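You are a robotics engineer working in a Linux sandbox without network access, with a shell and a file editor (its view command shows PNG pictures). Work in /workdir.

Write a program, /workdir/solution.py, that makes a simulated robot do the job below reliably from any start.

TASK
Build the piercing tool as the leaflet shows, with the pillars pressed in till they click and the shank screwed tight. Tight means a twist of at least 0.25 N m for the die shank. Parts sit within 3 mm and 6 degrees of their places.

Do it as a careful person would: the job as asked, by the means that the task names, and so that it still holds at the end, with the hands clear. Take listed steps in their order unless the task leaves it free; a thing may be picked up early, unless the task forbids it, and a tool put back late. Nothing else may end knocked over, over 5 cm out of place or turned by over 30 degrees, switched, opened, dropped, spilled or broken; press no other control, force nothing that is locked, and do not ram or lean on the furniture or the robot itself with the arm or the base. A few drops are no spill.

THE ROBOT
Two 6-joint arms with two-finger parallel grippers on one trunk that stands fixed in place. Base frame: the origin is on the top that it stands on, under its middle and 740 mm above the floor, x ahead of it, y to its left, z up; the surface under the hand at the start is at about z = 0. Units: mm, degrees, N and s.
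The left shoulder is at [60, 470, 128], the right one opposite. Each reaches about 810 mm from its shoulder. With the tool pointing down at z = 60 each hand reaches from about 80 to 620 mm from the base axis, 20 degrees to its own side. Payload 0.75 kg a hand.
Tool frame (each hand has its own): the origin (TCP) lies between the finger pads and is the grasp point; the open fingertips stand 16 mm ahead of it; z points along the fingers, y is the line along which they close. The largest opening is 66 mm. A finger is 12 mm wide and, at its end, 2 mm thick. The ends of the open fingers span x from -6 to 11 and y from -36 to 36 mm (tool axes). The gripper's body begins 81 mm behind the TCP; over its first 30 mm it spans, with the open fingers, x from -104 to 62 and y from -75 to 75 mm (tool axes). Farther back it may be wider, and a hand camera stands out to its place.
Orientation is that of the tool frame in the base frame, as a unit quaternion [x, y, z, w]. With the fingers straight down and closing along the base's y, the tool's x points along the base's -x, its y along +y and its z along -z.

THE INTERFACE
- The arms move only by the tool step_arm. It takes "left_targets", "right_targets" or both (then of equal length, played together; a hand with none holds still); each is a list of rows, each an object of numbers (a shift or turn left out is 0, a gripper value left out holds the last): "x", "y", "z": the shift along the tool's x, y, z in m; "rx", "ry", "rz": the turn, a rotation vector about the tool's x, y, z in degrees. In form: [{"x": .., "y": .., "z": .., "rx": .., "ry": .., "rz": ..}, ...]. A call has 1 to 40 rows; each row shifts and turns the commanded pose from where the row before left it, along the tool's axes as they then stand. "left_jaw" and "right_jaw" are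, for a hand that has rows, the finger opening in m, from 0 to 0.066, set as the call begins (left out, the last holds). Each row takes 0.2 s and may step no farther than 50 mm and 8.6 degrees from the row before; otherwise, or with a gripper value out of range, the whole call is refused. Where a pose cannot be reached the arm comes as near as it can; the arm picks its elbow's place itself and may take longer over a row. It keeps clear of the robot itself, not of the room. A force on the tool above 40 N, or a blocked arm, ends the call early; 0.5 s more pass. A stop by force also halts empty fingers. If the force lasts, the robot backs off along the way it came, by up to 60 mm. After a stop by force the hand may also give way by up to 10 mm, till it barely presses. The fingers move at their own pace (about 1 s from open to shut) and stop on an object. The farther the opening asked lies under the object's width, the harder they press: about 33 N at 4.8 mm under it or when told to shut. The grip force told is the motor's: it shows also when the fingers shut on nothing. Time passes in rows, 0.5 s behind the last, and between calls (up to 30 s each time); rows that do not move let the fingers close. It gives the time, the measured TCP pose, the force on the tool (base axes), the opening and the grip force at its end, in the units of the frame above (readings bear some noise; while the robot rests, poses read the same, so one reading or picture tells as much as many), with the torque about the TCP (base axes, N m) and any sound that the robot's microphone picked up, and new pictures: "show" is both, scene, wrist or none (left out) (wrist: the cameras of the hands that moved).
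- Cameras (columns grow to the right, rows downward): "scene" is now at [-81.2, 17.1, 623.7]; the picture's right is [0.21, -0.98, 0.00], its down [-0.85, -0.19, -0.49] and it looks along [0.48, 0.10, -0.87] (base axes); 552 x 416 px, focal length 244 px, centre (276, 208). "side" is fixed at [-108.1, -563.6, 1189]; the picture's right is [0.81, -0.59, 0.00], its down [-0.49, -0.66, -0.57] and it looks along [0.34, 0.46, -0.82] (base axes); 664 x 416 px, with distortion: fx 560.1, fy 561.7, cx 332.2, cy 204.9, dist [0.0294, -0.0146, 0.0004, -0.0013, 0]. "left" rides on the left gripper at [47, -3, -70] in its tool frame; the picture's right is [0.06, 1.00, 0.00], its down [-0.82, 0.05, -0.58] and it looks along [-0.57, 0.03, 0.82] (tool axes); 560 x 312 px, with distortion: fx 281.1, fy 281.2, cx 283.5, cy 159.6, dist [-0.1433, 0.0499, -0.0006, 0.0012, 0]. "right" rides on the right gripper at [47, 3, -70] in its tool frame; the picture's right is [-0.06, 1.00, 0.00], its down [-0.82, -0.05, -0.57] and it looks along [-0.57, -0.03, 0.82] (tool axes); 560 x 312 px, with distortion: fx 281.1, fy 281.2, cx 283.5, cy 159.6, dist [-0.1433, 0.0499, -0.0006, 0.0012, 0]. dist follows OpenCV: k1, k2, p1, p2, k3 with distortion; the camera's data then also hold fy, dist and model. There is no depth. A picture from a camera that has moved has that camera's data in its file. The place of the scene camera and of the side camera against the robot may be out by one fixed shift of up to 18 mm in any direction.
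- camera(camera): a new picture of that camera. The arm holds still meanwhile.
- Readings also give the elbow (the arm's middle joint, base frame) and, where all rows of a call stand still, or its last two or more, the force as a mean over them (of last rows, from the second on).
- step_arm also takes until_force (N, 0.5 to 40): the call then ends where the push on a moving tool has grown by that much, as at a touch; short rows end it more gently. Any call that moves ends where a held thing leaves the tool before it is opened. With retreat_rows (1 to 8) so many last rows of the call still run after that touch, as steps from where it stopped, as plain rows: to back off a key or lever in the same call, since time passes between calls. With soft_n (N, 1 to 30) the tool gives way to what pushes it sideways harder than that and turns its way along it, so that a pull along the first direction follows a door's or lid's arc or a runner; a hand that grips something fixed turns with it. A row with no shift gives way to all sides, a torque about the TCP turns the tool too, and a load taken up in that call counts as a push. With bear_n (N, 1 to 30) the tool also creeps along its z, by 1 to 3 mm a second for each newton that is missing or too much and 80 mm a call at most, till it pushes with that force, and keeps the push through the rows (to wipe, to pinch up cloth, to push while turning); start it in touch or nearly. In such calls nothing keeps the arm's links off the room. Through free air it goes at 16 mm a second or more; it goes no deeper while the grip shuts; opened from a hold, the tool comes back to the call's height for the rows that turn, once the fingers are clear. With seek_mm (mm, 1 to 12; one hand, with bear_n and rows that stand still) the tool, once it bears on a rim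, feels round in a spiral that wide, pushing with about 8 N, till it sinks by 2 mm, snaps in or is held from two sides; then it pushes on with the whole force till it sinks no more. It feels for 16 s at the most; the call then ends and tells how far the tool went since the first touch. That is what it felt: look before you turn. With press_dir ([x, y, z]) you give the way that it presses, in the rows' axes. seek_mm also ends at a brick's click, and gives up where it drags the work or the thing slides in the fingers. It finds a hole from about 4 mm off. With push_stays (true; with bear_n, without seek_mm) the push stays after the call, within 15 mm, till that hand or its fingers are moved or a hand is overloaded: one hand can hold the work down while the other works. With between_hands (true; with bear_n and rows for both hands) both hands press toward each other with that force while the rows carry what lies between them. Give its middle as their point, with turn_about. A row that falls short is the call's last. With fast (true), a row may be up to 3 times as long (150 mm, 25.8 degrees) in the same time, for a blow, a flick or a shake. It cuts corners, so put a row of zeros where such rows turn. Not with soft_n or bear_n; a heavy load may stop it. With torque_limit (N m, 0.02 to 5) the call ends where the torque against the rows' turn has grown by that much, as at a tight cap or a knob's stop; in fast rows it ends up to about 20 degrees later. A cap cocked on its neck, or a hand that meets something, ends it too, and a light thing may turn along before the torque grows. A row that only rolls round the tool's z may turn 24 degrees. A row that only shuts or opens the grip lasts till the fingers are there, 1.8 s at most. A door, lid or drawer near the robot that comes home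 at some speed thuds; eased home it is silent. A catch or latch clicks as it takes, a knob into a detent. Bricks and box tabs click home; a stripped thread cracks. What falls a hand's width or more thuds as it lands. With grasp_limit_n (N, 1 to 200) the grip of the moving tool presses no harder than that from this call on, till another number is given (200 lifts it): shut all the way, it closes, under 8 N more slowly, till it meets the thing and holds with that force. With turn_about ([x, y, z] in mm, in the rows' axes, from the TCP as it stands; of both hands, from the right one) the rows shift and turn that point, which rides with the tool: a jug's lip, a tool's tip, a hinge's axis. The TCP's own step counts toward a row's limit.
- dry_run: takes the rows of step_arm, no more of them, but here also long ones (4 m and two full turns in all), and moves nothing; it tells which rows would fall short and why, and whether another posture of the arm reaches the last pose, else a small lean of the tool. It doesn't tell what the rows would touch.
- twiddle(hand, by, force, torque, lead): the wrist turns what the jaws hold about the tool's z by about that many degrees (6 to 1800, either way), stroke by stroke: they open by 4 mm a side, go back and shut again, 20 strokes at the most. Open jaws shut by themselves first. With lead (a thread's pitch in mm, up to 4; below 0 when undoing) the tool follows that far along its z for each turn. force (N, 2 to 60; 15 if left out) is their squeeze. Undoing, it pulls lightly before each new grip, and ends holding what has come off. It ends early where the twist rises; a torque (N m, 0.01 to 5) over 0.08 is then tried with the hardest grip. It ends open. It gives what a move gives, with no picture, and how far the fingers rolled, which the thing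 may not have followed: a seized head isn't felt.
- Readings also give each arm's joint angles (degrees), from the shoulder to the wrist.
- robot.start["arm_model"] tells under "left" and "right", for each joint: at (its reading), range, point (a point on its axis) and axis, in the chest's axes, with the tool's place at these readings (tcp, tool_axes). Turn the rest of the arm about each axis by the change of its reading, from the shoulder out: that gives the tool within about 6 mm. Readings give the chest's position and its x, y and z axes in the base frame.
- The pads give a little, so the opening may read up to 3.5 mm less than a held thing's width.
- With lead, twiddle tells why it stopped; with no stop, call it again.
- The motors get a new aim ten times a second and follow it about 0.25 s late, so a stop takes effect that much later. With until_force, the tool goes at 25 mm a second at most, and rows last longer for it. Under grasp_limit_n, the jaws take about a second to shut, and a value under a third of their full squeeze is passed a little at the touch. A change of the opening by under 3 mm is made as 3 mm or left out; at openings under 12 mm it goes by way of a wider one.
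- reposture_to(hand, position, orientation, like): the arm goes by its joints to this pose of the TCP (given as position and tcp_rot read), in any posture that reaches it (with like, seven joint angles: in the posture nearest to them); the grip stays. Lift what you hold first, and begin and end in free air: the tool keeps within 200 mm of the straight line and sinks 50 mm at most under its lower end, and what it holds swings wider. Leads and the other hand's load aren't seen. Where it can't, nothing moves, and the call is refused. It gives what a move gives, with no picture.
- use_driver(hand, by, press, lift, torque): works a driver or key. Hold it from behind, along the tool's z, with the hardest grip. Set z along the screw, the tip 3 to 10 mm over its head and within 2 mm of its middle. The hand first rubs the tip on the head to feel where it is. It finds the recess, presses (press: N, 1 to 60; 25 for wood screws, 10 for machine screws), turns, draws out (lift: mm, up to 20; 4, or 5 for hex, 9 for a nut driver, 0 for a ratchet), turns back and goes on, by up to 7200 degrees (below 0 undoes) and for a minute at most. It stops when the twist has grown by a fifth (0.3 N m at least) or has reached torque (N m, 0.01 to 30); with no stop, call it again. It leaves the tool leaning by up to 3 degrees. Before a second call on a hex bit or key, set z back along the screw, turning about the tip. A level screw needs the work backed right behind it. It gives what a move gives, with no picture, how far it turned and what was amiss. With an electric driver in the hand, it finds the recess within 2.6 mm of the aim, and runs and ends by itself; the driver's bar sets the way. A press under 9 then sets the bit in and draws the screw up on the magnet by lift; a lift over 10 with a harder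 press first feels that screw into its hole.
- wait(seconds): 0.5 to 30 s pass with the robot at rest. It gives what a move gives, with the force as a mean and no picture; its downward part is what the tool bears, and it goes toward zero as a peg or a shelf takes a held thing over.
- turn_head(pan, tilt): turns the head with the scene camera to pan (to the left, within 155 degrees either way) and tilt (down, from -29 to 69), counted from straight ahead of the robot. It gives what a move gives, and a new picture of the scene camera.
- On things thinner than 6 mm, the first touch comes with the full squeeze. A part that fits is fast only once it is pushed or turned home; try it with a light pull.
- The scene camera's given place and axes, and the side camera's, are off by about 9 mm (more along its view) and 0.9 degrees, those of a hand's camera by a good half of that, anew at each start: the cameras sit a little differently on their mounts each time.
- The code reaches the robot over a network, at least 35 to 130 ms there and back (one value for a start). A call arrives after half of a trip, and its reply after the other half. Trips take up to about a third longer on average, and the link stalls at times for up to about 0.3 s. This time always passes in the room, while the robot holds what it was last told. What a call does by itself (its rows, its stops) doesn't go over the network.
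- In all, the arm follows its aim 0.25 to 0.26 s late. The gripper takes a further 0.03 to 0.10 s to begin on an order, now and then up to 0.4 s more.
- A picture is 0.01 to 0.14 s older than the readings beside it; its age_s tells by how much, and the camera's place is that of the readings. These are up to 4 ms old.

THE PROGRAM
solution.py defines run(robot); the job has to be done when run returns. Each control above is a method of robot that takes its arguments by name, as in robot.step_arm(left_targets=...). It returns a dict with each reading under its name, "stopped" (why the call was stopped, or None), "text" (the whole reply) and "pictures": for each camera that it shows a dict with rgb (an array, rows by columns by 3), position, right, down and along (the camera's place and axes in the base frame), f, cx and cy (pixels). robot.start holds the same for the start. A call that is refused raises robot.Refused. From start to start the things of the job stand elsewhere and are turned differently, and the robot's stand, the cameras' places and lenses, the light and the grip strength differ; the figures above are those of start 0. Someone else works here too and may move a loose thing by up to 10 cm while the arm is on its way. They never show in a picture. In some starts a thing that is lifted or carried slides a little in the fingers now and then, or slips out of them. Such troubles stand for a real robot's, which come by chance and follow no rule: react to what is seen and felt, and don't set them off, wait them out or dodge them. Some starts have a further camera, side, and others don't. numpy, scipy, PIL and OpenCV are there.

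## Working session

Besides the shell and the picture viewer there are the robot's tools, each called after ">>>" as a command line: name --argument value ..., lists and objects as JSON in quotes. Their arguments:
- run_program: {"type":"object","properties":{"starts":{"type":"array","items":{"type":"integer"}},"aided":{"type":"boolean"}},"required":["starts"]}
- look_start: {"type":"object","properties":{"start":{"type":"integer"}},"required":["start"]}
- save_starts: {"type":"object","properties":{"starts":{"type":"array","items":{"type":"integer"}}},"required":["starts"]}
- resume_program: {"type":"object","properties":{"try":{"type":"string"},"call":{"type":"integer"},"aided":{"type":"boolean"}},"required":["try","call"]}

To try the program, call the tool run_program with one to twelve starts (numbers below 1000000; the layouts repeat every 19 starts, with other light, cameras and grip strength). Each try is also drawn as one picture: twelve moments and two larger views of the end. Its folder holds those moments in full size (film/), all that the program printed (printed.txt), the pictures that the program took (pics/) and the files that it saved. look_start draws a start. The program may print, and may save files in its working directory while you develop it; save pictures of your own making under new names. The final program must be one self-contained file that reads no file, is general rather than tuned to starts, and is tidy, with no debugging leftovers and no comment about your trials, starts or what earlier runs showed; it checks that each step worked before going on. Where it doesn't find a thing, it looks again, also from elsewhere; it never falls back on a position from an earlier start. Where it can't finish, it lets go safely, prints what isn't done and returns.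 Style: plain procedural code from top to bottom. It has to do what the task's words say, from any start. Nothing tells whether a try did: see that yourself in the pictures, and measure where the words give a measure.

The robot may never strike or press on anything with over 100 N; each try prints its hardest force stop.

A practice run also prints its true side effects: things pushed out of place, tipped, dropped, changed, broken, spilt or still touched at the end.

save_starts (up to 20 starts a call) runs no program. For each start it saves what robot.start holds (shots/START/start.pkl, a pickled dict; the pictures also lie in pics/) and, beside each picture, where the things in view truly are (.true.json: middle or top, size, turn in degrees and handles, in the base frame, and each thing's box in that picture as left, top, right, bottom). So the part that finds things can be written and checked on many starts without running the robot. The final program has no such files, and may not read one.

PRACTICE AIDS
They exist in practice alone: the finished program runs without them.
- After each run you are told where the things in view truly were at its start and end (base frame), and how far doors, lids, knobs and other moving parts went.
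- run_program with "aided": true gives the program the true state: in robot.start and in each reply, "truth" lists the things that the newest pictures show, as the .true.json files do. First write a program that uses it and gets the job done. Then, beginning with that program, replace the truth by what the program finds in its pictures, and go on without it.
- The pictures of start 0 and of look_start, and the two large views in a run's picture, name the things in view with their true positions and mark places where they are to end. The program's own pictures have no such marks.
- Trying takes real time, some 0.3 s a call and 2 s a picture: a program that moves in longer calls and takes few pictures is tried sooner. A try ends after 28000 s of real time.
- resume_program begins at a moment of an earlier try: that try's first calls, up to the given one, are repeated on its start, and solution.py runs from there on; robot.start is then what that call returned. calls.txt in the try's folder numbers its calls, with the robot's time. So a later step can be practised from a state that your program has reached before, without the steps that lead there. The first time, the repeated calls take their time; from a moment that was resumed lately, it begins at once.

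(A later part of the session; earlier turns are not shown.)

View /workdir/v/m0.png

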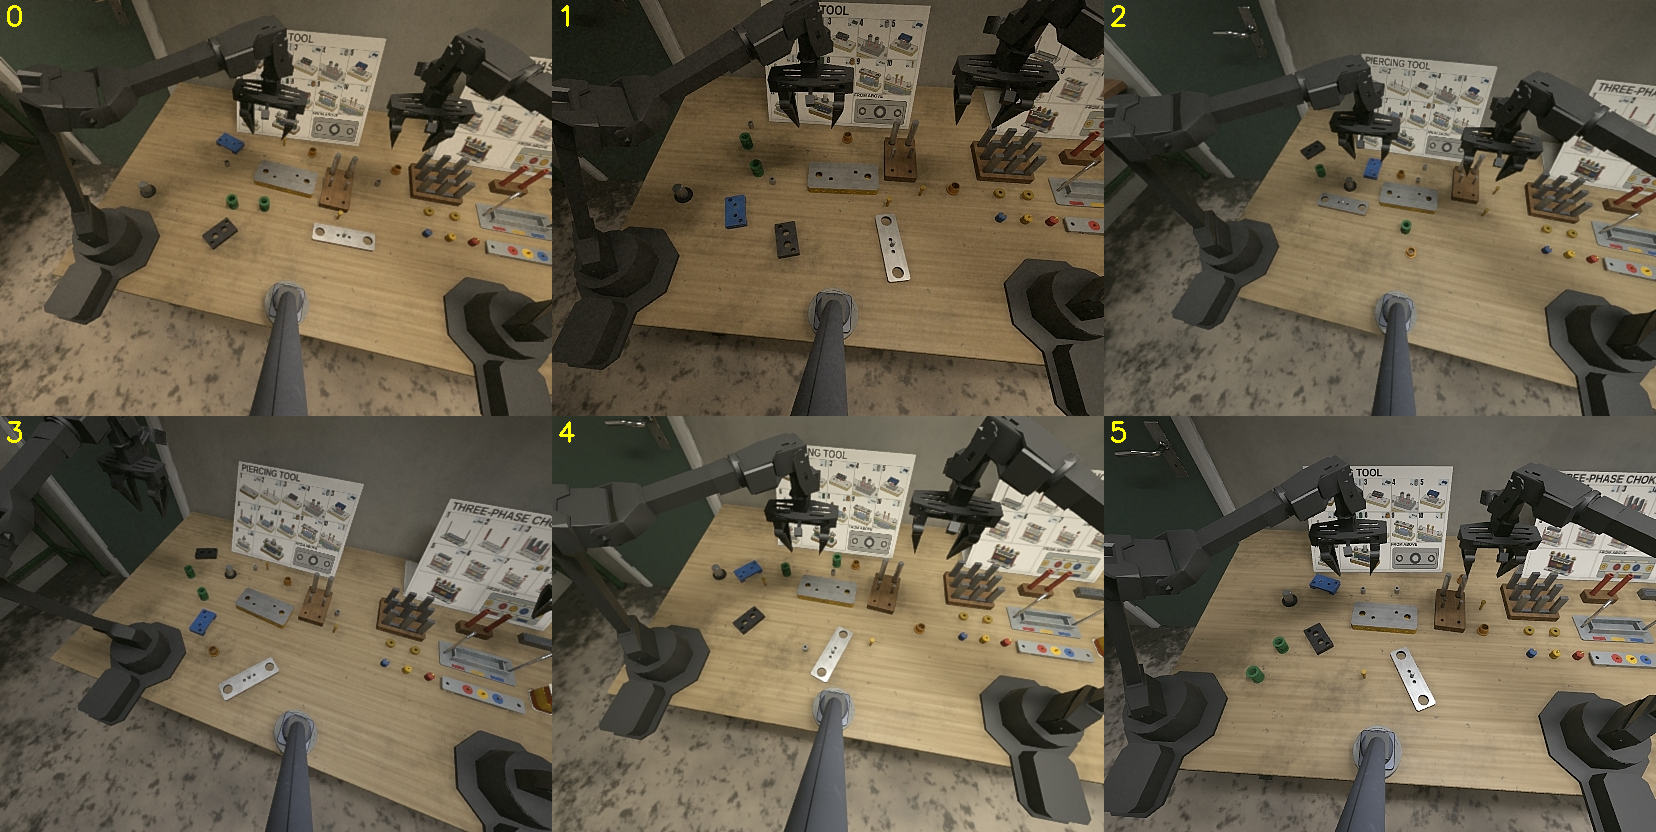

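View /workdir/v/m6.png

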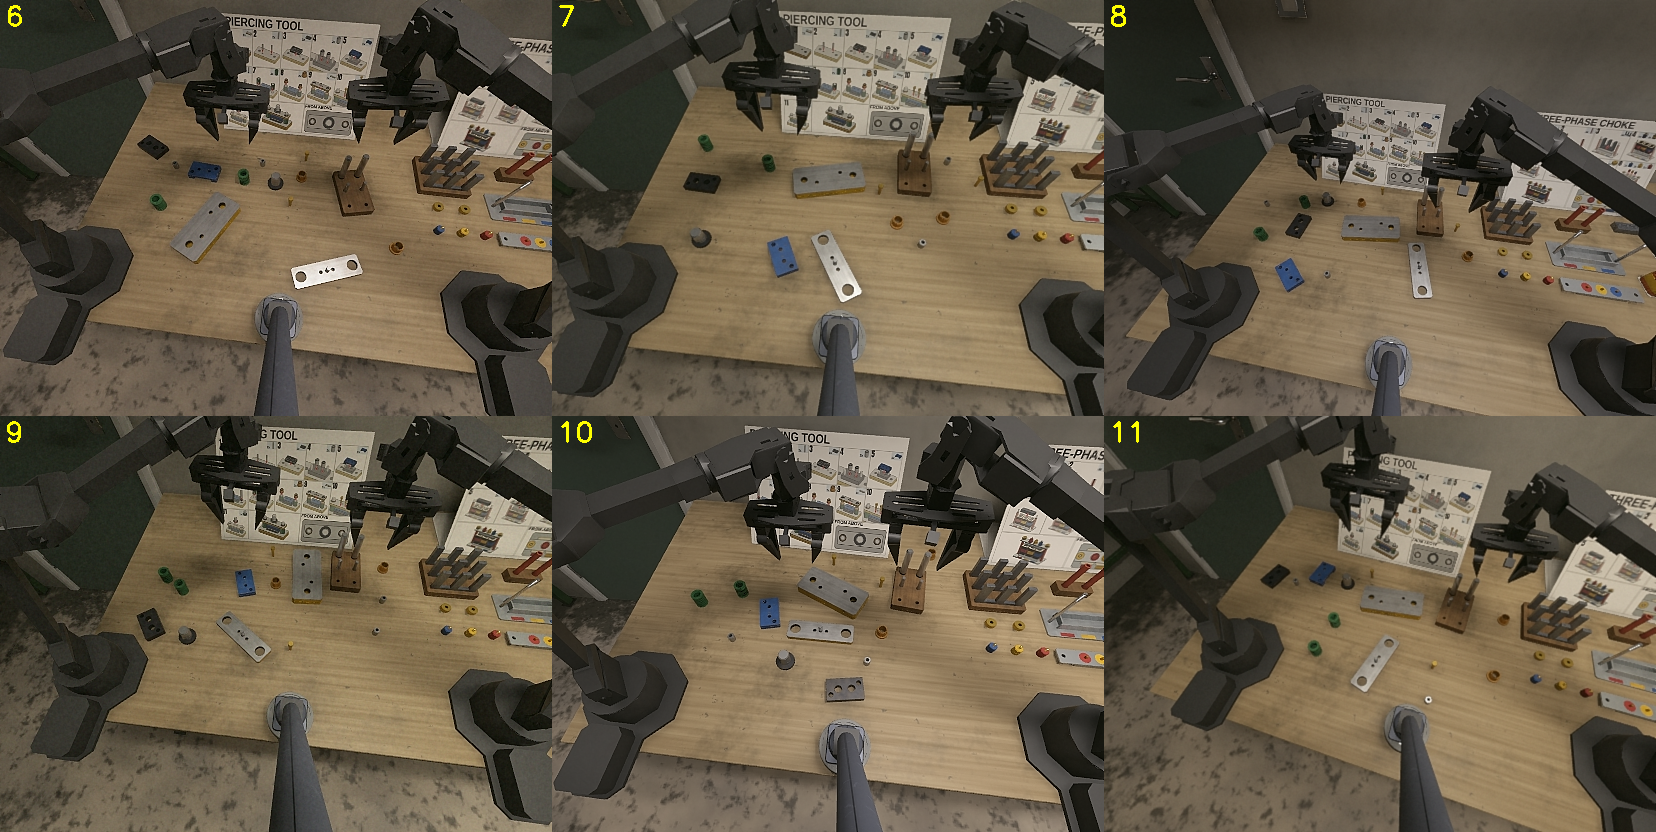

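View /workdir/v/m12.png

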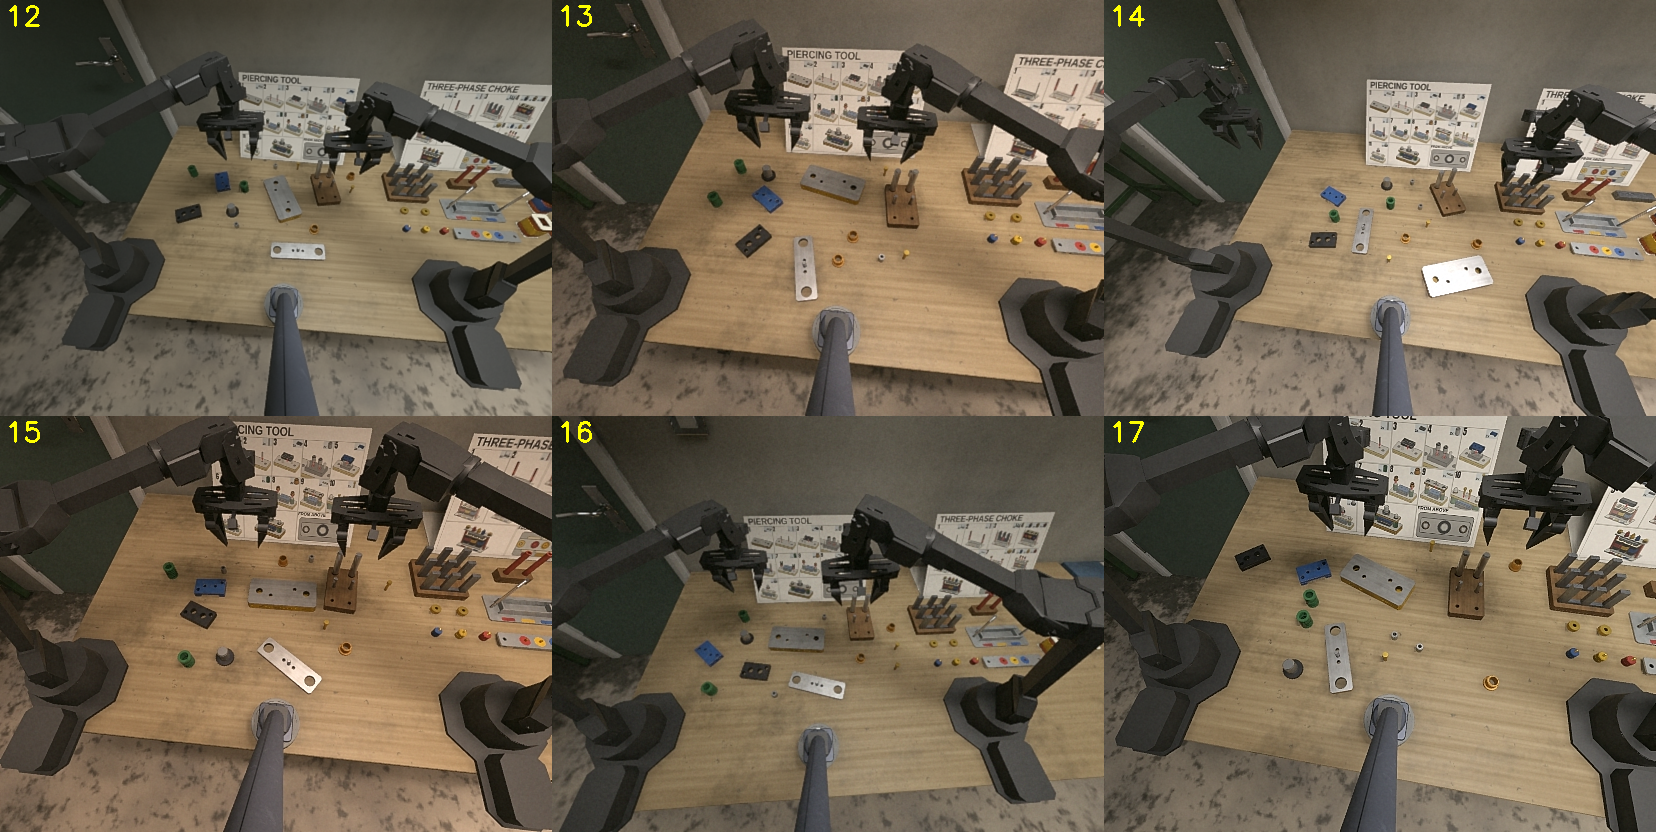

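```bash
cd /workdir; python3 -c "
import json,glob
for s in range(19):
    T={}
    for f in glob.glob(f'shots/{s}/pics/*.true.json'):
        for t in json.load(open(f))['things']:
            T[(t['name'],tuple(t['centre']))]=t
    print(s,'; '.join('%s %d,%d%s'%(k[0].split()[-1],k[1][0],k[1][1],(' y%d'%t['yaw'] if k[0] in('die shoe','die block','stripper bridge','punch plate','guide pillar') else '')+(' TILT' if t['tilt'] else '')) for k,t in sorted(T.items())))
"; cat shots/3/pics/000_right.true.json; cat shots/0/pics/000_right.true.json
```

```text
0 block 142,210 y-36; button 375,265; button 402,-205; shank 228,466; shoe 358,71 y-94; spring 238,202; spring 250,112; pin 352,-109; pin 354,-63; pillar 402,-65 y-93; punch 259,-99; punch 499,104; bush 469,-263; bush 483,6; plate 204,-118 y91; bridge 462,282 y-111
1 block 161,123 y-164; button 322,187; button 517,290; shank 263,413; shoe 346,1 y-88; spring 353,234; spring 444,284; pin 423,-173; pin 423,-127; pillar 471,-127 y-90; punch 278,-115; punch 317,-199; bush 339,-286; bush 492,-2; plate 166,-123 y11; bridge 225,262 y-165
2 block 490,417 y-34; button 430,5; button 493,-11; shank 360,229; shoe 352,24 y-88; spring 239,15; spring 389,344; pin 449,-178; pin 449,-132; pillar 497,-132 y-89; punch 343,-215; punch 438,-252; bush 169,-13; bush 444,67; plate 283,228 y-91; bridge 449,169 y179
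3 block 502,522 y-68; button 388,-27; button 491,306; shank 435,384; shoe 330,207 y-98; spring 306,422; spring 382,520; pin 395,24; pin 395,70; pillar 443,70 y-91; punch 320,-31; punch 506,263; bush 131,291; bush 469,171; plate 92,159 y139; bridge 211,371 y177
4 block 215,290 y-34; button 151,103; button 438,68; shank 373,450; shoe 359,74 y-92; spring 417,225; spring 485,62; pin 379,-130; pin 385,-84; pillar 432,-90 y-98; punch 195,-78; punch 354,282; bush 270,-218; bush 487,-4; plate 152,24 y161; bridge 398,355 y-43
5 block 278,179 y-143; button 454,73; button 461,-31; shank 409,292; shoe 356,1 y-92; spring 159,312; spring 244,271; pin 392,-210; pin 396,-165; pillar 444,-169 y-96; punch 174,44; punch 409,-280; bush 331,-275; bush 519,-238; plate 179,-75 y25; bridge 475,195 y-108
6 block 438,435 y-119; button 378,345; button 419,95; shank 357,49; shoe 198,206 y-26; spring 245,348; spring 355,139; pin 345,-145; pin 355,-190; pillar 392,-135 y-77; punch 292,1; punch 454,-32; bush 200,-275; bush 387,-23; plate 120,-102 y110; bridge 367,256 y85
7 block 346,390 y86; button 218,-175; button 473,-262; shank 188,341; shoe 381,56 y-78; spring 416,222; spring 474,417; pin 426,-192; pin 427,-146; pillar 475,-148 y-92; punch 356,-78; punch 403,-329; bush 272,-121; bush 294,-233; plate 153,20 y30; bridge 161,140 y-154
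8 block 323,345 y-8; button 176,199; button 391,491; shank 443,285; shoe 349,107 y-83; spring 264,443; spring 413,357; pin 425,-57; pin 427,-103; pillar 473,-55 y-88; punch 391,-164; punch 512,96; bush 302,-196; bush 453,162; plate 239,-55 y11; bridge 159,305 y-133
9 block 198,392 y37; button 239,-206; button 341,-231; shank 175,285; shoe 404,-15 y-176; spring 317,338; spring 355,396; pin 433,-152; pin 434,-106; pillar 482,-107 y-91; punch 169,13; punch 479,94; bush 369,73; bush 460,-243; plate 190,139 y-128; bridge 361,162 y17
10 block 121,8 y99; button 193,-39; button 221,297; shank 176,154; shoe 387,62 y64; spring 321,411; spring 363,309; pin 417,-168; pin 422,-123; pillar 470,-128 y-97; punch 428,-69; punch 496,69; bush 279,-74; bush 560,-216; plate 263,80 y-90; bridge 303,219 y-166
11 block 326,518 y-16; button 79,-36; button 321,440; shank 369,283; shoe 335,125 y-83; spring 122,281; spring 220,265; pin 362,-85; pin 367,-39; pillar 414,-44 y-96; punch 168,-32; punch 419,216; bush 191,-187; bush 374,-204; plate 138,115 y-16; bridge 381,375 y-10
12 block 267,344 y-67; button 232,169; button 507,62; shank 288,195; shoe 355,27 y24; spring 388,167; spring 449,378; pin 405,-108; pin 414,-153; pillar 452,-99 y-79; punch 406,-225; punch 508,-27; bush 238,-88; bush 479,-233; plate 158,-36 y-88; bridge 415,257 y-161
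13 block 204,234 y142; button 182,-100; button 470,-196; shank 433,245; shoe 409,41 y74; spring 317,373; spring 448,335; pin 347,-136; pin 348,-182; pillar 395,-134 y-89; punch 191,-158; punch 464,-115; bush 168,7; bush 238,-27; plate 145,89 y-168; bridge 340,227 y-128
14 block 197,234 y97; button 358,-74; button 468,-42; shank 448,53; shoe 129,-179 y108; spring 282,215; spring 356,31; pin 401,-148; pin 416,-192; pillar 446,-132 y-71; punch 154,17; punch 287,-97; bush 233,-29; bush 239,-254; plate 249,111 y0; bridge 372,243 y-118
15 block 257,230 y68; button 411,191; button 479,-62; shank 147,139; shoe 340,13 y-89; spring 126,226; spring 387,340; pin 371,-172; pin 375,-126; pillar 423,-130 y-95; punch 251,-105; punch 392,-276; bush 196,-156; bush 464,22; plate 141,-18 y55; bridge 347,217 y-86
16 block 215,190 y-100; button 140,124; button 413,-33; shank 338,237; shoe 323,62 y-96; spring 162,311; spring 424,257; pin 381,-183; pin 381,-137; pillar 429,-138 y-90; punch 203,-249; punch 274,-266; bush 244,-144; bush 357,-270; plate 162,1 y73; bridge 285,350 y47
17 block 366,434 y-51; button 172,-45; button 193,16; shank 79,232; shoe 339,82 y-112; spring 199,234; spring 257,235; pin 338,-124; pin 339,-170; pillar 386,-123 y-89; punch 135,28; punch 467,-48; bush 117,-209; bush 446,-274; plate 124,137 y-161; bridge 344,254 y-61
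18 block 105,102 y-15; button 325,-319; button 434,-258; shank 192,-19; shoe 362,53 y-66; spring 317,309; spring 457,215; pin 391,-159; pin 396,-114; pillar 444,-119 y-96; punch 163,-156; punch 330,-251; bush 223,132; bush 391,225; plate 236,-163 y99; bridge 177,356 y88
{"time_s": 0.0, "things": [{"name": "die shoe", "centre": [330.0, 207.0, 12.0], "size": [184.0, 84.0, 24.0], "yaw": -98.0, "tilt": 0, "foot_top_z": [0.0, 24.0]}, {"name": "die block", "centre": [502.0, 522.0, 8.0], "size": [84.0, 50.0, 16.0], "yaw": -68.0, "tilt": 0, "foot_top_z": [0.0, 16.0]}, {"name": "stripper bridge", "centre": [211.0, 371.0, 9.0], "size": [84.0, 50.0, 17.0], "yaw": 177.0, "tilt": 0, "foot_top_z": [0.0, 17.0]}, {"name": "punch plate", "centre": [92.0, 159.0, 17.0], "size": [166.0, 50.0, 34.0], "yaw": 139.0, "tilt": 0, "foot_top_z": [0.0, 34.0]}, {"name": "dowel pin", "centre": [395.0, 70.0, 31.0], "size": [10.0, 10.0, 50.0], "yaw": -91.0, "tilt": 0, "foot_top_z": [6.0, 56.0]}, {"name": "die button", "centre": [388.0, -27.0, 11.0], "size": [16.0, 16.0, 22.0], "yaw": 58.0, "tilt": 0, "foot_top_z": [0.0, 22.0]}, {"name": "die spring", "centre": [306.0, 422.0, 20.0], "size": [31.0, 29.0, 40.0], "yaw": 160.0, "tilt": 0, "foot_top_z": [0.0, 40.0]}, {"name": "pillar bush", "centre": [469.0, 171.0, 12.0], "size": [32.0, 32.0, 23.0], "yaw": 89.0, "tilt": 0, "foot_top_z": [0.0, 23.0]}, {"name": "piercing punch", "centre": [320.0, -31.0, 19.0], "size": [13.0, 13.0, 38.0], "yaw": 158.0, "tilt": 0, "foot_top_z": [0.0, 38.0]}, {"name": "dowel pin", "centre": [395.0, 24.0, 31.0], "size": [10.0, 10.0, 50.0], "yaw": -91.0, "tilt": 0, "foot_top_z": [6.0, 56.0]}, {"name": "die button", "centre": [491.0, 306.0, 11.0], "size": [16.0, 16.0, 22.0], "yaw": 103.0, "tilt": 0, "foot_top_z": [0.0, 22.0]}, {"name":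 "die spring", "centre": [382.0, 520.0, 20.0], "size": [31.0, 29.0, 40.0], "yaw": 169.0, "tilt": 0, "foot_top_z": [0.0, 40.0]}, {"name": "pillar bush", "centre": [131.0, 291.0, 12.0], "size": [32.0, 32.0, 23.0], "yaw": 172.0, "tilt": 0, "foot_top_z": [0.0, 23.0]}, {"name": "piercing punch", "centre": [506.0, 263.0, 19.0], "size": [13.0, 13.0, 38.0], "yaw": 58.0, "tilt": 0, "foot_top_z": [0.0, 38.0]}, {"name": "die shank", "centre": [435.0, 384.0, 21.0], "size": [46.0, 46.0, 42.0], "yaw": 86.0, "tilt": 0, "foot_top_z": [0.0, 42.0]}, {"name": "guide pillar", "centre": [443.0, 70.0, 56.0], "size": [18.0, 18.0, 100.0], "yaw": -91.0, "tilt": 0, "foot_top_z": [6.0, 106.0]}]}{"time_s": 0.0, "things": [{"name": "die shoe", "centre": [358.0, 71.0, 12.0], "size": [184.0, 84.0, 24.0], "yaw": -94.0, "tilt": 0, "foot_top_z": [0.0, 24.0], "box": [465, -3, 573, 80]}, {"name": "die block", "centre": [142.0, 210.0, 8.0], "size": [84.0, 50.0, 16.0], "yaw": -36.0, "tilt": 0, "foot_top_z": [0.0, 16.0]}, {"name": "stripper bridge", "centre": [462.0, 282.0, 9.0], "size": [84.0, 50.0, 17.0], "yaw": -111.0, "tilt": 0, "foot_top_z": [0.0, 17.0]}, {"name": "punch plate", "centre": [204.0, -118.0, 17.0], "size": [166.0, 50.0, 34.0], "yaw": 91.0, "tilt": 0, "foot_top_z": [0.0, 34.0]}, {"name": "dowel pin", "centre": [354.0, -63.0, 31.0], "size": [10.0, 10.0, 50.0], "yaw": -93.0, "tilt": 0, "foot_top_z": [6.0, 56.0], "box": [441, 19, 474, 40]}, {"name": "die button", "centre": [375.0, 265.0, 11.0], "size": [16.0, 16.0, 22.0], "yaw": -149.0, "tilt": 0, "foot_top_z": [0.0, 22.0]}, {"name": "die spring", "centre": [250.0, 112.0, 20.0], "size": [31.0, 29.0, 40.0], "yaw": -110.0, "tilt": 0, "foot_top_z": [0.0, 40.0]}, {"name": "pillar bush", "centre": [469.0, -263.0, 12.0], "size": [32.0, 32.0, 23.0], "yaw":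 47.0, "tilt": 0, "foot_top_z": [0.0, 23.0], "box": [225, 117, 253, 148]}, {"name": "piercing punch", "centre": [259.0, -99.0, 19.0], "size": [13.0, 13.0, 38.0], "yaw": 97.0, "tilt": 0, "foot_top_z": [0.0, 38.0]}, {"name": "dowel pin", "centre": [352.0, -109.0, 31.0], "size": [10.0, 10.0, 50.0], "yaw": -93.0, "tilt": 0, "foot_top_z": [6.0, 56.0], "box": [391, 15, 417, 34]}, {"name": "die button", "centre": [402.0, -205.0, 11.0], "size": [16.0, 16.0, 22.0], "yaw": -166.0, "tilt": 0, "foot_top_z": [0.0, 22.0], "box": [280, 64, 296, 85]}, {"name": "die spring", "centre": [238.0, 202.0, 20.0], "size": [31.0, 29.0, 40.0], "yaw": 84.0, "tilt": 0, "foot_top_z": [0.0, 40.0]}, {"name": "pillar bush", "centre": [483.0, 6.0, 12.0], "size": [32.0, 32.0, 23.0], "yaw": 105.0, "tilt": 0, "foot_top_z": [0.0, 23.0], "box": [465, 130, 481, 137]}, {"name": "piercing punch", "centre": [499.0, 104.0, 19.0], "size": [13.0, 13.0, 38.0], "yaw": -38.0, "tilt": 0, "foot_top_z": [0.0, 38.0]}, {"name": "die shank", "centre": [228.0, 466.0, 21.0], "size": [46.0, 46.0, 42.0], "yaw": -21.0, "tilt": 0, "foot_top_z": [0.0, 42.0]}, {"name": "guide pillar", "centre": [402.0, -65.0, 56.0], "size": [18.0, 18.0, 100.0], "yaw": -93.0, "tilt": 0, "foot_top_z": [6.0, 106.0], "box": [423, 69, 491, 125]}]}
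```

```bash
mkdir -p /workdir/dev; cd /workdir; cat > dev/lib0.py <<'EOF'
import numpy as np, cv2, time, pickle
from scipy.spatial.transform import Rotation as Rot
DOWN = np.array([[-1.,0,0],[0,1,0],[0,0,-1]])
def Rz(d): return Rot.from_euler('z',d,degrees=True).as_matrix()
def Ry(d): return Rot.from_euler('y',d,degrees=True).as_matrix()
def Rx(d): return Rot.from_euler('x',d,degrees=True).as_matrix()
def pose(r,h): return np.array(r[h+'_position'],float), Rot.from_quat(r[h+'_tcp_rot']).as_matrix()
def rows_to(p0,R0,p1,R1,mm=40,deg=8,nmin=1):
    rv=Rot.from_matrix(R0.T@R1).as_rotvec(degrees=True)
    n=int(max(nmin,np.ceil(np.linalg.norm(p1-p0)/mm),np.ceil(np.linalg.norm(rv)/deg)))
    out=[];R=R0
    for i in range(n):
        d=R.T@(p1-p0)/n/1000
        out.append(dict(x=d[0],y=d[1],z=d[2],rx=rv[0]/n,ry=rv[1]/n,rz=rv[2]/n))
        R=R@Rot.from_rotvec(rv/n,degrees=True).as_matrix()
    return [{k:float(v) for k,v in o.items()} for o in out]
class S: pass
def init(robot):
    S.robot=robot; S.r=robot.start; S.cmd={h:pose(robot.start,h) for h in('left','right')}; S.log=[]
def go(h,p,R,jaw=None,mm=40,deg=8,**kw):
    p=np.array(p,float)
    rows=rows_to(*S.cmd[h],p,R,mm,deg)
    while rows:
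        a={h+'_targets':rows[:40]}; rows=rows[40:]
        if jaw is not None: a[h+'_jaw']=jaw/1000
        S.r=S.robot.step_arm(**a,**kw)
    S.cmd[h]=(p,R)
    q,Q=pose(S.r,h)
    print(h,'t',S.r['time'],'cmd',p.round(1),'err',(q-p).round(1),'rot',Rot.from_matrix(Q@R.T).as_rotvec(degrees=True).round(1),'F',S.r[h+'_wrist_force'],'w',S.r[h+'_grip_width'],S.r['stopped'])
    S.log.append(dict(h=h,cmd=(p,R),r=S.r))
    return S.r
EOF
cat dev/lib0.py > solution.py; cat >> solution.py <<'EOF'
def run(robot):
    init(robot)
    h='left'
    go(h,[330,300,300],DOWN,show='both')
    print(S.r['text'])
    R=Ry(-65)@DOWN
    for x,z in ((430,230),):
        for y in (210,):
            go(h,[x,y,z],R,show='both')
    for z in (300,220,150):
        for y in (300,210,120):
            go(h,[490+(z-150)*0.2,y,z],R,show='wrist')
    go(h,[330,300,300],DOWN,show='both')
    pickle.dump(S.log,open('log.pkl','wb'))
EOF
```

```text
(no output)
```

>>> run_program --starts '[3]' --aided true

```text
start 3: the program ran to its end; ended at 18 s after 12 calls; force stops 0; side effects: none; picture: runs/003_start3/film.png
truly, at the start (base frame, mm): die shoe middle [330.0, 207.0, 12.0], turned -98.0 degrees; die block middle [502.0, 522.0, 8.0], turned -68.0 degrees; stripper bridge middle [211.0, 371.0, 9.0], turned 177.0 degrees; punch plate middle [92.0, 159.0, 17.0], turned 139.0 degrees; dowel pin middle [395.0, 70.0, 31.0], turned -91.0 degrees; die button middle [388.0, -27.0, 11.0], turned 58.0 degrees; die spring middle [306.0, 422.0, 20.0], turned 160.0 degrees; pillar bush middle [469.0, 171.0, 12.0], turned 89.0 degrees; piercing punch middle [320.0, -31.0, 19.0], turned 158.0 degrees; dowel pin middle [395.0, 24.0, 31.0], turned -91.0 degrees; die button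 middle [491.0, 306.0, 11.0], turned 103.0 degrees; die spring middle [382.0, 520.0, 20.0], turned 169.0 degrees; pillar bush middle [131.0, 291.0, 12.0], turned 172.0 degrees; piercing punch middle [506.0, 263.0, 19.0], turned 58.0 degrees; die shank middle [435.0, 384.0, 21.0], turned 86.0 degrees; guide pillar middle [443.0, 70.0, 56.0], turned -91.0 degrees
truly, at the end (base frame, mm): die shoe middle [330.0, 207.0, 12.0], turned -98.0 degrees; die block middle [502.0, 522.0, 8.0], turned -68.0 degrees; stripper bridge middle [211.0, 371.0, 9.0], turned 177.0 degrees; punch plate middle [92.0, 159.0, 17.0], turned 139.0 degrees; dowel pin middle [395.0, 70.0, 31.0], turned -91.0 degrees; die button middle [388.0, -27.0, 11.0], turned 58.0 degrees; die spring middle [306.0, 422.0, 20.0], turned 160.0 degrees; pillar bush middle [469.0, 171.0, 12.0], turned 89.0 degrees; piercing punch middle [320.0, -31.0, 19.0], turned 158.0 degrees; dowel pin middle [395.0, 24.0, 31.0], turned -91.0 degrees; die button middle [491.0, 306.0, 11.0], turned 103.0 degrees; die spring middle [382.0, 520.0, 20.0], turned 169.0 degrees; pillar bush middle [131.0, 291.0, 12.0], turned 172.0 degrees; piercing punch middle [506.0, 263.0, 19.0], turned 58.0 degrees; die shank middle [435.0, 384.0, 21.0], turned 86.0 degrees; guide pillar middle [443.0, 70.0, 56.0], turned -91.0 degrees
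left t 1.6 cmd [330. 300. 300.] err [-2.3  2.5 -1.3] rot [ 0.5  0.3 -0.6] F [-1.7, 1.3, -1.5] w 66.1 None
time: 1.6
left_position: [327.7, 302.5, 298.7]
left_tcp_rot: [0.005, 1.0, 0.004, -0.003]
left_wrist_force: [-1.7, 1.3, -1.5]
left_moment: [-0.01, 0.01, -0.07]
left_grip_width: 66.1
left_finger_force: 0.1
left_joint angles: [32.3, -6.5, 0.0, 83.9, -0.3, 103.2, 31.6]
left_elbow: [81.0, 457.1, 433.1]
right_position: [394.8, -470.1, 202.3]
right_tcp_rot: [0.002, 1.0, -0.002, -0.01]
right_wrist_force: [-0.2, 1.4, -0.2]
right_moment: [0.05, 0.02, 0.01]
right_grip_width: 66.1
right_finger_force: 0.1
right_joint angles: [0.1, -3.7, 0.0, 99.3, -0.2, 85.5, 0.3]
right_elbow: [99.9, -470.2, 431.0]
left joints allow a turn about the tool's z of: [200.0, -140.0]
chest position: [-0.1, -0.1, 127.8]
chest axes: [[1.0, 0.0, 0.0], [0.0, 1.0, 0.0], [0.0, 0.0, 1.0]]
head pan, tilt: [20.0, 58.2]
left t 4.0 cmd [430. 210. 230.] err [0.2 3.3 1.5] rot [0.  0.2 0.6] F [1.0, 0.0, 0.9] w 66.1 None
left t 5.4 cmd [520. 300. 300.] err [ -1.   -0.1 -10.7] rot [0.9 1.1 0.3] F [-1.0, 0.8, -2.2] w 66.1 None
left t 6.6 cmd [520. 210. 300.] err [-1.6  2.5 -6.3] rot [ 0.9  0.7 -0.1] F [-2.3, 2.3, -0.8] w 66.1 None
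left t 7.8 cmd [520. 120. 300.] err [-1.1  0.9 -5.8] rot [0.7 0.4 0.2] F [-3.3, 3.3, -1.7] w 66.1 None
left t 9.5 cmd [504. 300. 220.] err [ 2.6 -2.  -4.2] rot [0.5 0.7 0.1] F [3.1, -1.6, 1.1] w 66.1 None
left t 10.7 cmd [504. 210. 220.] err [-1.7  3.3 -4.4] rot [ 0.6  0.4 -0. ] F [-2.4, 1.3, -0.6] w 66.1 None
left t 11.9 cmd [504. 120. 220.] err [-0.3  4.4 -5.2] rot [0.8 0.2 0.1] F [-2.2, 3.2, -1.9] w 66.1 None
left t 13.5 cmd [490. 300. 150.] err [ 1.6 -1.5 -3.7] rot [0.6 0.5 0.1] F [1.7, -2.3, -1.2] w 66.1 None
left t 14.7 cmd [490. 210. 150.] err [-1.8  4.3 -4.4] rot [ 0.6  0.3 -0. ] F [-2.9, 2.7, -0.6] w 66.1 None
left t 16.0 cmd [490. 120. 150.] err [-1.6  4.2 -4.8] rot [ 0.8  0.2 -0. ] F [-2.8, 2.9, 0.9] w 66.1 None
left t 18.4 cmd [330. 300. 300.] err [ 1.1 -2.3 -8.2] rot [ 1.3  0.5 -0.1] F [-0.2, -0.3, -1.8] w 66.1 None
```

```bash
cd /workdir; ls -R runs/003_start3 | head -70; cat runs/003_start3/calls.txt | head -20 | cut -c1-300
```

```text
runs/003_start3:
calls.txt
film
film.png
log.pkl
pics
printed.txt
solution.py

runs/003_start3/film:
00_0s.png
01_2s.png
02_2s.png
03_4s.png
04_4s.png
05_9s.png
06_9s.png
07_15s.png
08_15s.png
09_18s.png
10_18s.png
11_18s.png

runs/003_start3/pics:
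000_left.json
000_left.png
000_right.json
000_right.png
000_scene.json
000_scene.png
000_side.json
000_side.png
001_left.json
001_left.png
001_scene.json
001_scene.png
002_left.json
002_left.png
002_scene.json
002_scene.png
003_left.json
003_left.png
004_left.json
004_left.png
005_left.json
005_left.png
006_left.json
006_left.png
008_left.json
008_left.png
009_left.json
009_left.png
010_left.json
010_left.png
011_left.json
011_left.png
013_left.json
013_left.png
014_left.json
014_left.png
014_scene.json
014_scene.png
1 1.6 s step_arm
2 4.0 s step_arm
3 5.4 s step_arm
4 6.6 s step_arm
5 7.8 s step_arm
6 9.5 s step_arm
7 10.7 s step_arm
8 11.9 s step_arm
9 13.5 s step_arm
10 14.7 s step_arm
11 16.0 s step_arm
12 18.4 s step_arm
```

View /workdir/runs/003_start3/film.png

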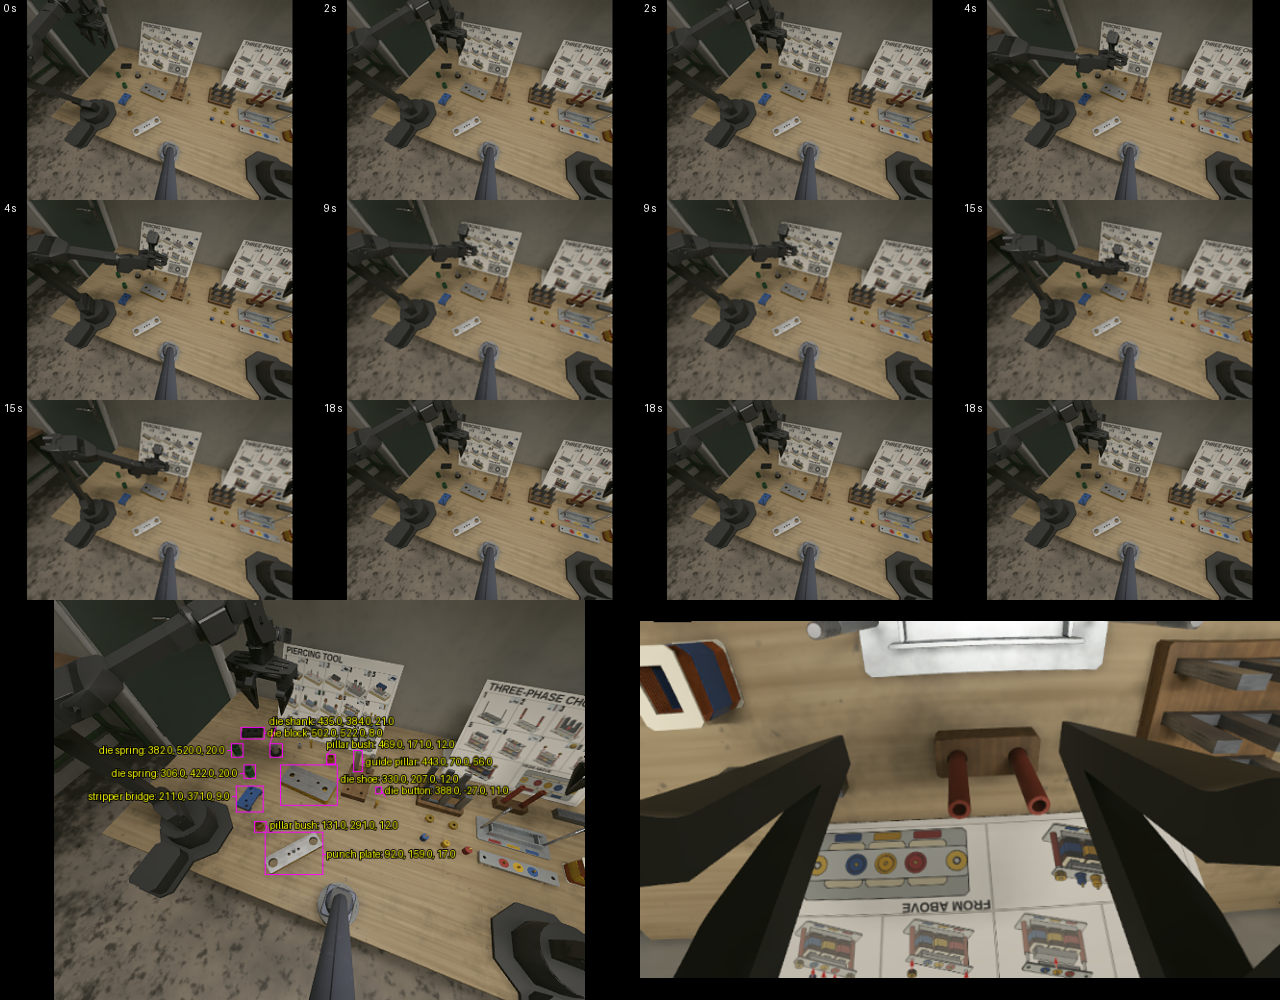

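```bash
cd /workdir; python3 -c "
import cv2,numpy as np
ims=[cv2.imread(f'runs/003_start3/pics/{i:03d}_left.png')[::-1,::-1] for i in (3,4,5,6,8,9,10,11,13)]
cv2.imwrite('v/a.png',np.vstack([np.hstack(ims[i:i+3]) for i in (0,3,6)]))
"
```

```text
(no output)
```

View /workdir/v/a.png

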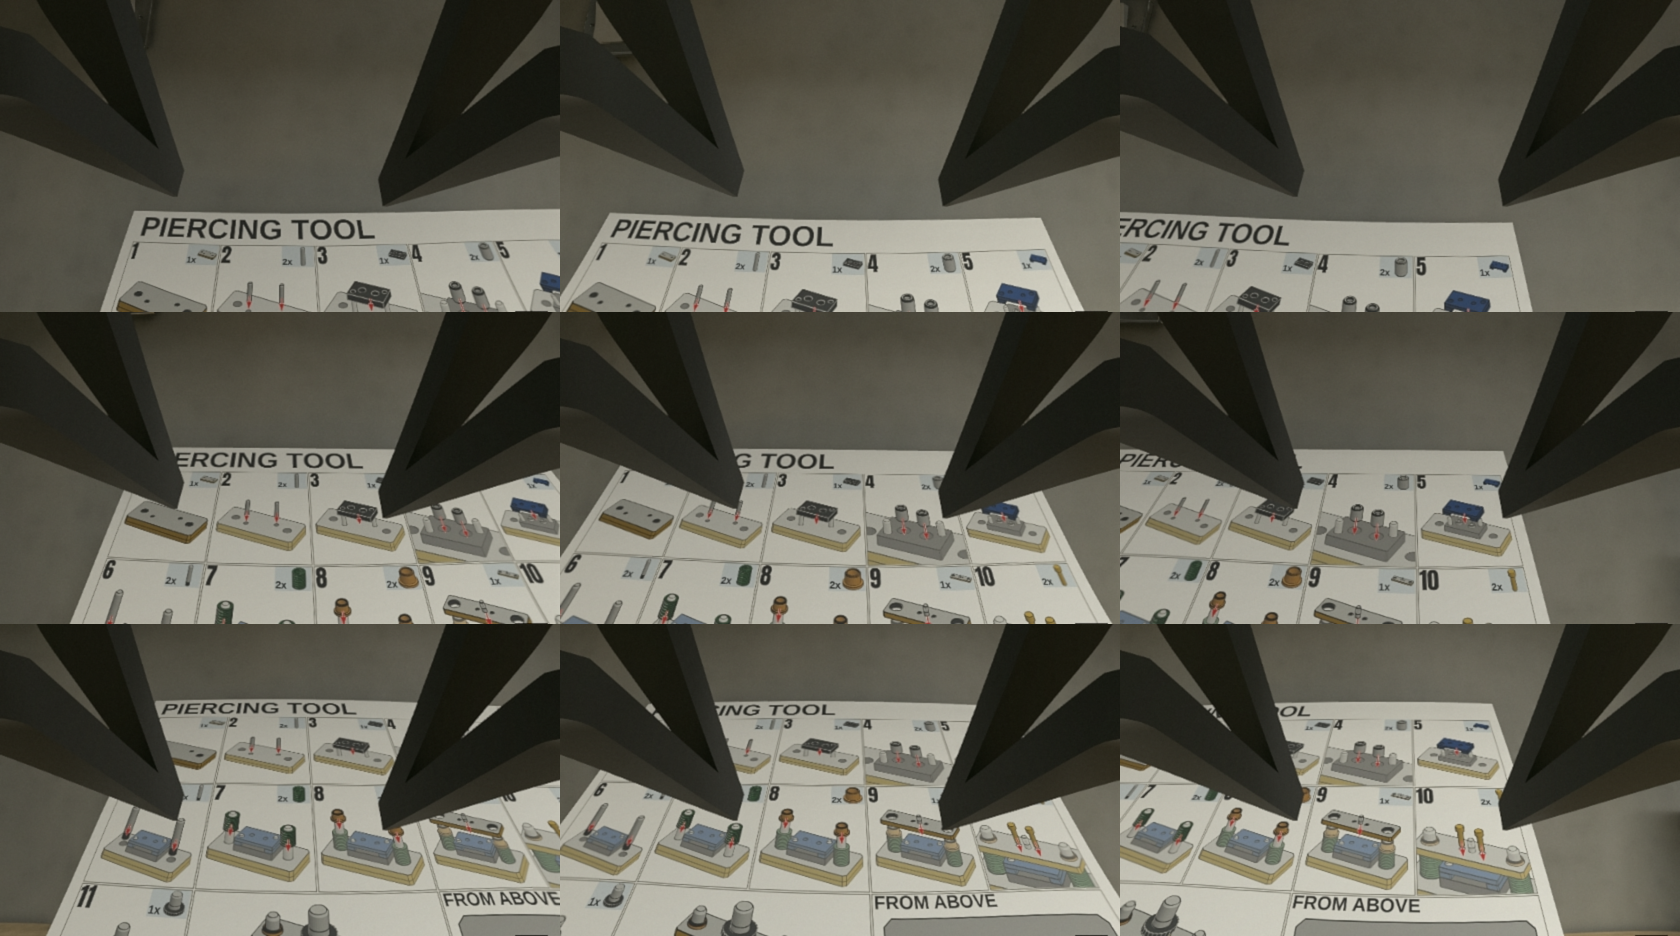

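```bash
cd /workdir; cat > dev/geo.py <<'EOF'
import numpy as np, cv2, json, pickle
def Kof(p):
    return np.array([[p['f'],0,p['cx']],[0,p.get('fy',p['f']),p['cy']],[0,0,1.]]), np.array(p.get('dist',[0,0,0,0,0]),float)
def ray(p,uv):
    K,d=Kof(p); n=cv2.undistortPoints(np.array(uv,float).reshape(-1,1,2),K,d).reshape(-1,2)
    return n[:,:1]*np.array(p['right'])+n[:,1:]*np.array(p['down'])+np.array(p['along'])
def onplane(p,uv,z=0):
    r=ray(p,uv); c=np.array(p['position']); return c+r*((z-c[2])/r[:,2:])
def proj(p,P):
    K,d=Kof(p); R=np.array([p['right'],p['down'],p['along']]); q=(np.array(P,float).reshape(-1,3)-p['position'])@R.T
    return cv2.projectPoints(q,np.zeros(3),np.zeros(3),K,d)[0].reshape(-1,2)
def tri(obs):
    A=np.zeros((3,3));b=np.zeros(3)
    for p,uv in obs:
        r=ray(p,uv)[0];r/=np.linalg.norm(r);M=np.eye(3)-np.outer(r,r);A+=M;b+=M@np.array(p['position'])
    return np.linalg.solve(A,b)
EOF
cd dev; python3 -c "
from geo import *
J=lambda i,c='left':json.load(open(f'../runs/003_start3/pics/{i:03d}_{c}.json'))
print(onplane(J(0,'scene'),[[233,135],[338,160]]))
f=lambda x,y:(559-x%560,311-y%312)
print(tri([(J(3),f(135,211)),(J(4),f(610,213)),(J(0,'scene'),(240,45))]))
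print(tri([(J(4),f(1041,218)),(J(5),f(1513,222)),(J(9),f(1503,450)),(J(0,'scene'),(364,68))]))
"
```

```text
[[559.04788798 452.69071396   0.        ]
 [568.93948472  13.19608033   0.        ]]
[727.1093072  461.14723719 255.50602992]
[694.17796512  20.77309193 267.85514437]
```

```bash
cd /workdir; cat dev/lib0.py > solution.py; cat >> solution.py <<'EOF'
def run(robot):
    init(robot)
    h='left'
    go(h,[330,300,300],DOWN)
    R=Ry(-28)@DOWN
    n=np.array([-0.866,0,0.5])
    for z,ys in ((205,(410,322,235,147,60)),(125,(60,147,235,322,410)),(45,(410,290,110))):
        for y in ys:
            c=np.array([564+z*0.56+ (y-235)*0.02,y,z])+n*130
            go(h,c-R@np.array([47,-3,-70]),R,show='wrist')
    go(h,[330,300,300],DOWN)
    # close looks at the parts
    for name,(x,y,z) in dict(shoe=(330,207,24),block=(502,522,16),bridge=(211,371,17),plate=(92,159,10),spring=(306,422,40),bush=(131,291,23),button=(491,306,22),punch=(506,263,38),shank=(435,384,42),rack=(400,47,90)).items():
        p=S.cmd[h][0].copy(); p[2]=200
        go(h,p,DOWN)
        go(h,[x+5,y,200],DOWN)
        go(h,[x+25,y,z+90],DOWN,show='wrist')
        go(h,[x+5,y,z+35],DOWN,show='wrist')
    go(h,[330,300,300],DOWN)
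    pickle.dump(S.log,open('log.pkl','wb'))
EOF
```

```text
(no output)
```

>>> run_program --starts '[3]' --aided true

```text
start 3: the program ran to its end; ended at 78 s after 56 calls; force stops 0; side effects: none; picture: runs/004_start3/film.png
truly, at the start (base frame, mm): die shoe middle [330.0, 207.0, 12.0], turned -98.0 degrees; die block middle [502.0, 522.0, 8.0], turned -68.0 degrees; stripper bridge middle [211.0, 371.0, 9.0], turned 177.0 degrees; punch plate middle [92.0, 159.0, 17.0], turned 139.0 degrees; dowel pin middle [395.0, 70.0, 31.0], turned -91.0 degrees; die button middle [388.0, -27.0, 11.0], turned 58.0 degrees; die spring middle [306.0, 422.0, 20.0], turned 160.0 degrees; pillar bush middle [469.0, 171.0, 12.0], turned 89.0 degrees; piercing punch middle [320.0, -31.0, 19.0], turned 158.0 degrees; dowel pin middle [395.0, 24.0, 31.0], turned -91.0 degrees; die button middle [491.0, 306.0, 11.0], turned 103.0 degrees; die spring middle [382.0, 520.0, 20.0], turned 169.0 degrees; pillar bush middle [131.0, 291.0, 12.0], turned 172.0 degrees; piercing punch middle [506.0, 263.0, 19.0], turned 58.0 degrees; die shank middle [435.0, 384.0, 21.0], turned 86.0 degrees; guide pillar middle [443.0, 70.0, 56.0], turned -91.0 degrees
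truly, at the end (base frame, mm): die shoe middle [330.0, 207.0, 12.0], turned -98.0 degrees; die block middle [502.0, 522.0, 8.0], turned -68.0 degrees; stripper bridge middle [211.0, 371.0, 9.0], turned 177.0 degrees; punch plate middle [92.0, 159.0, 17.0], turned 139.0 degrees; dowel pin middle [395.0, 70.0, 31.0], turned -91.0 degrees; die button middle [388.0, -27.0, 11.0], turned 58.0 degrees; die spring middle [306.0, 422.0, 20.0], turned 160.0 degrees; pillar bush middle [469.0, 171.0, 12.0], turned 89.0 degrees; piercing punch middle [320.0, -31.0, 19.0], turned 158.0 degrees; dowel pin middle [395.0, 24.0, 31.0], turned -91.0 degrees; die button middle [491.0, 306.0, 11.0], turned 103.0 degrees; die spring middle [382.0, 520.0, 20.0], turned 169.0 degrees; pillar bush middle [131.0, 291.0, 12.0], turned 172.0 degrees; piercing punch middle [506.0, 263.0, 19.0], turned 58.0 degrees; die shank middle [435.0, 384.0, 21.0], turned 86.0 degrees; guide pillar middle [443.0, 70.0, 56.0], turned -91.0 degrees
.1 cmd [331. 422. 130.] err [ 18.8 174.8  45.9] rot [-0.1 -0.6 -0.1] F [-0.2, 1.4, 0.9] w 66.1 None
left t 49.2 cmd [311. 422.  75.] err [ 21.4 171.8  45.2] rot [-0.2 -0.5  0. ] F [1.2, -0.6, 0.2] w 66.1 None
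left t 50.5 cmd [311. 422. 200.] err [ 17.8 170.8  34.7] rot [-0.8  0.9 -0.1] F [0.0, 0.2, -0.9] w 66.1 None
left t 52.3 cmd [136. 291. 200.] err [ 20.1 173.5  43.4] rot [-0.2 -0.9 -0.2] F [0.9, -0.4, 1.5] w 66.1 None
left t 53.5 cmd [156. 291. 113.] err [ 19.1 172.8  45.4] rot [-0.2 -0.9  0. ] F [0.3, -0.6, 2.1] w 66.1 None
left t 54.5 cmd [136. 291.  58.] err [ 22.1 173.6  46.5] rot [-0.1 -0.6  0. ] F [0.7, 2.2, 1.3] w 66.1 None
left t 56.0 cmd [136. 291. 200.] err [ 17.1 173.3  38.5] rot [-0.1 -0.2 -0.1] F [-0.5, -0.1, -1.9] w 66.1 None
left t 58.5 cmd [496. 306. 200.] err [ 16.5 170.2  43.3] rot [-0.1  0.5  0. ] F [-3.8, 0.1, -1.5] w 66.1 None
left t 59.8 cmd [516. 306. 112.] err [ 20.8 170.6  49.7] rot [-0.1 -0.3  0. ] F [0.8, -0.1, 0.6] w 66.1 None
left t 60.7 cmd [496. 306.  57.] err [ 21.1 170.4  38.4] rot [-0.1  1.1  0. ] F [5.4, -1.0, 0.5] w 66.1 None
left t 62.1 cmd [496. 306. 200.] err [ 19.1 170.6  40.4] rot [-0.1  0.7  0. ] F [-2.5, -0.3, -1.5] w 66.1 None
left t 63.1 cmd [511. 263. 200.] err [ 18.3 173.6  44.1] rot [ 0.   0.5 -0.3] F [-5.4, 0.4, -2.4] w 66.1 None
left t 64.1 cmd [531. 263. 128.] err [ 20.1 171.8  49.4] rot [-0.1 -0.3 -0.3] F [1.1, 0.3, 0.8] w 66.1 None
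left t 65.1 cmd [511. 263.  73.] err [ 21.  173.4  37.8] rot [ 0.   1.3 -0.3] F [5.9, -0.1, -0.6] w 66.1 None
left t 66.5 cmd [511. 263. 200.] err [ 19.1 173.8  43.8] rot [ 0.   0.5 -0.3] F [-4.9, 0.4, -2.5] w 66.1 None
left t 67.9 cmd [440. 384. 200.] err [ 23.7 173.7  40.5] rot [-0.2  0.7  0.3] F [3.5, 1.4, 2.1] w 66.1 None
left t 68.9 cmd [460. 384. 132.] err [ 19.8 175.8  50.4] rot [-0.1 -0.5  0.1] F [0.0, -0.2, 1.5] w 66.1 None
left t 69.9 cmd [440. 384.  77.] err [ 22.  171.7  40.4] rot [-0.5  0.9  0.1] F [3.8, 0.0, -0.6] w 66.1 None
left t 71.3 cmd [440. 384. 200.] err [ 20.4 171.6  35.8] rot [-0.5  1.3  0. ] F [0.1, 0.2, -1.5] w 66.1 None
left t 73.7 cmd [405.  47. 200.] err [ 16.  175.   42.9] rot [ 0.6  0.3 -0.5] F [-2.9, 2.0, -2.6] w 66.1 None
left t 74.5 cmd [425.  47. 180.] err [ 14.2 173.2  43.9] rot [0.8 0.5 0.1] F [-3.1, 3.2, -1.3] w 66.1 None
left t 75.5 cmd [405.  47. 125.] err [ 21.8 174.1  39. ] rot [ 1.   0.7 -0.1] F [3.1, -1.2, 1.5] w 66.1 None
left t 77.8 cmd [330. 300. 300.] err [ 21.4 171.7  39.8] rot [0.1 1.  0.2] F [0.5, -0.2, -1.6] w 66.1 None
```

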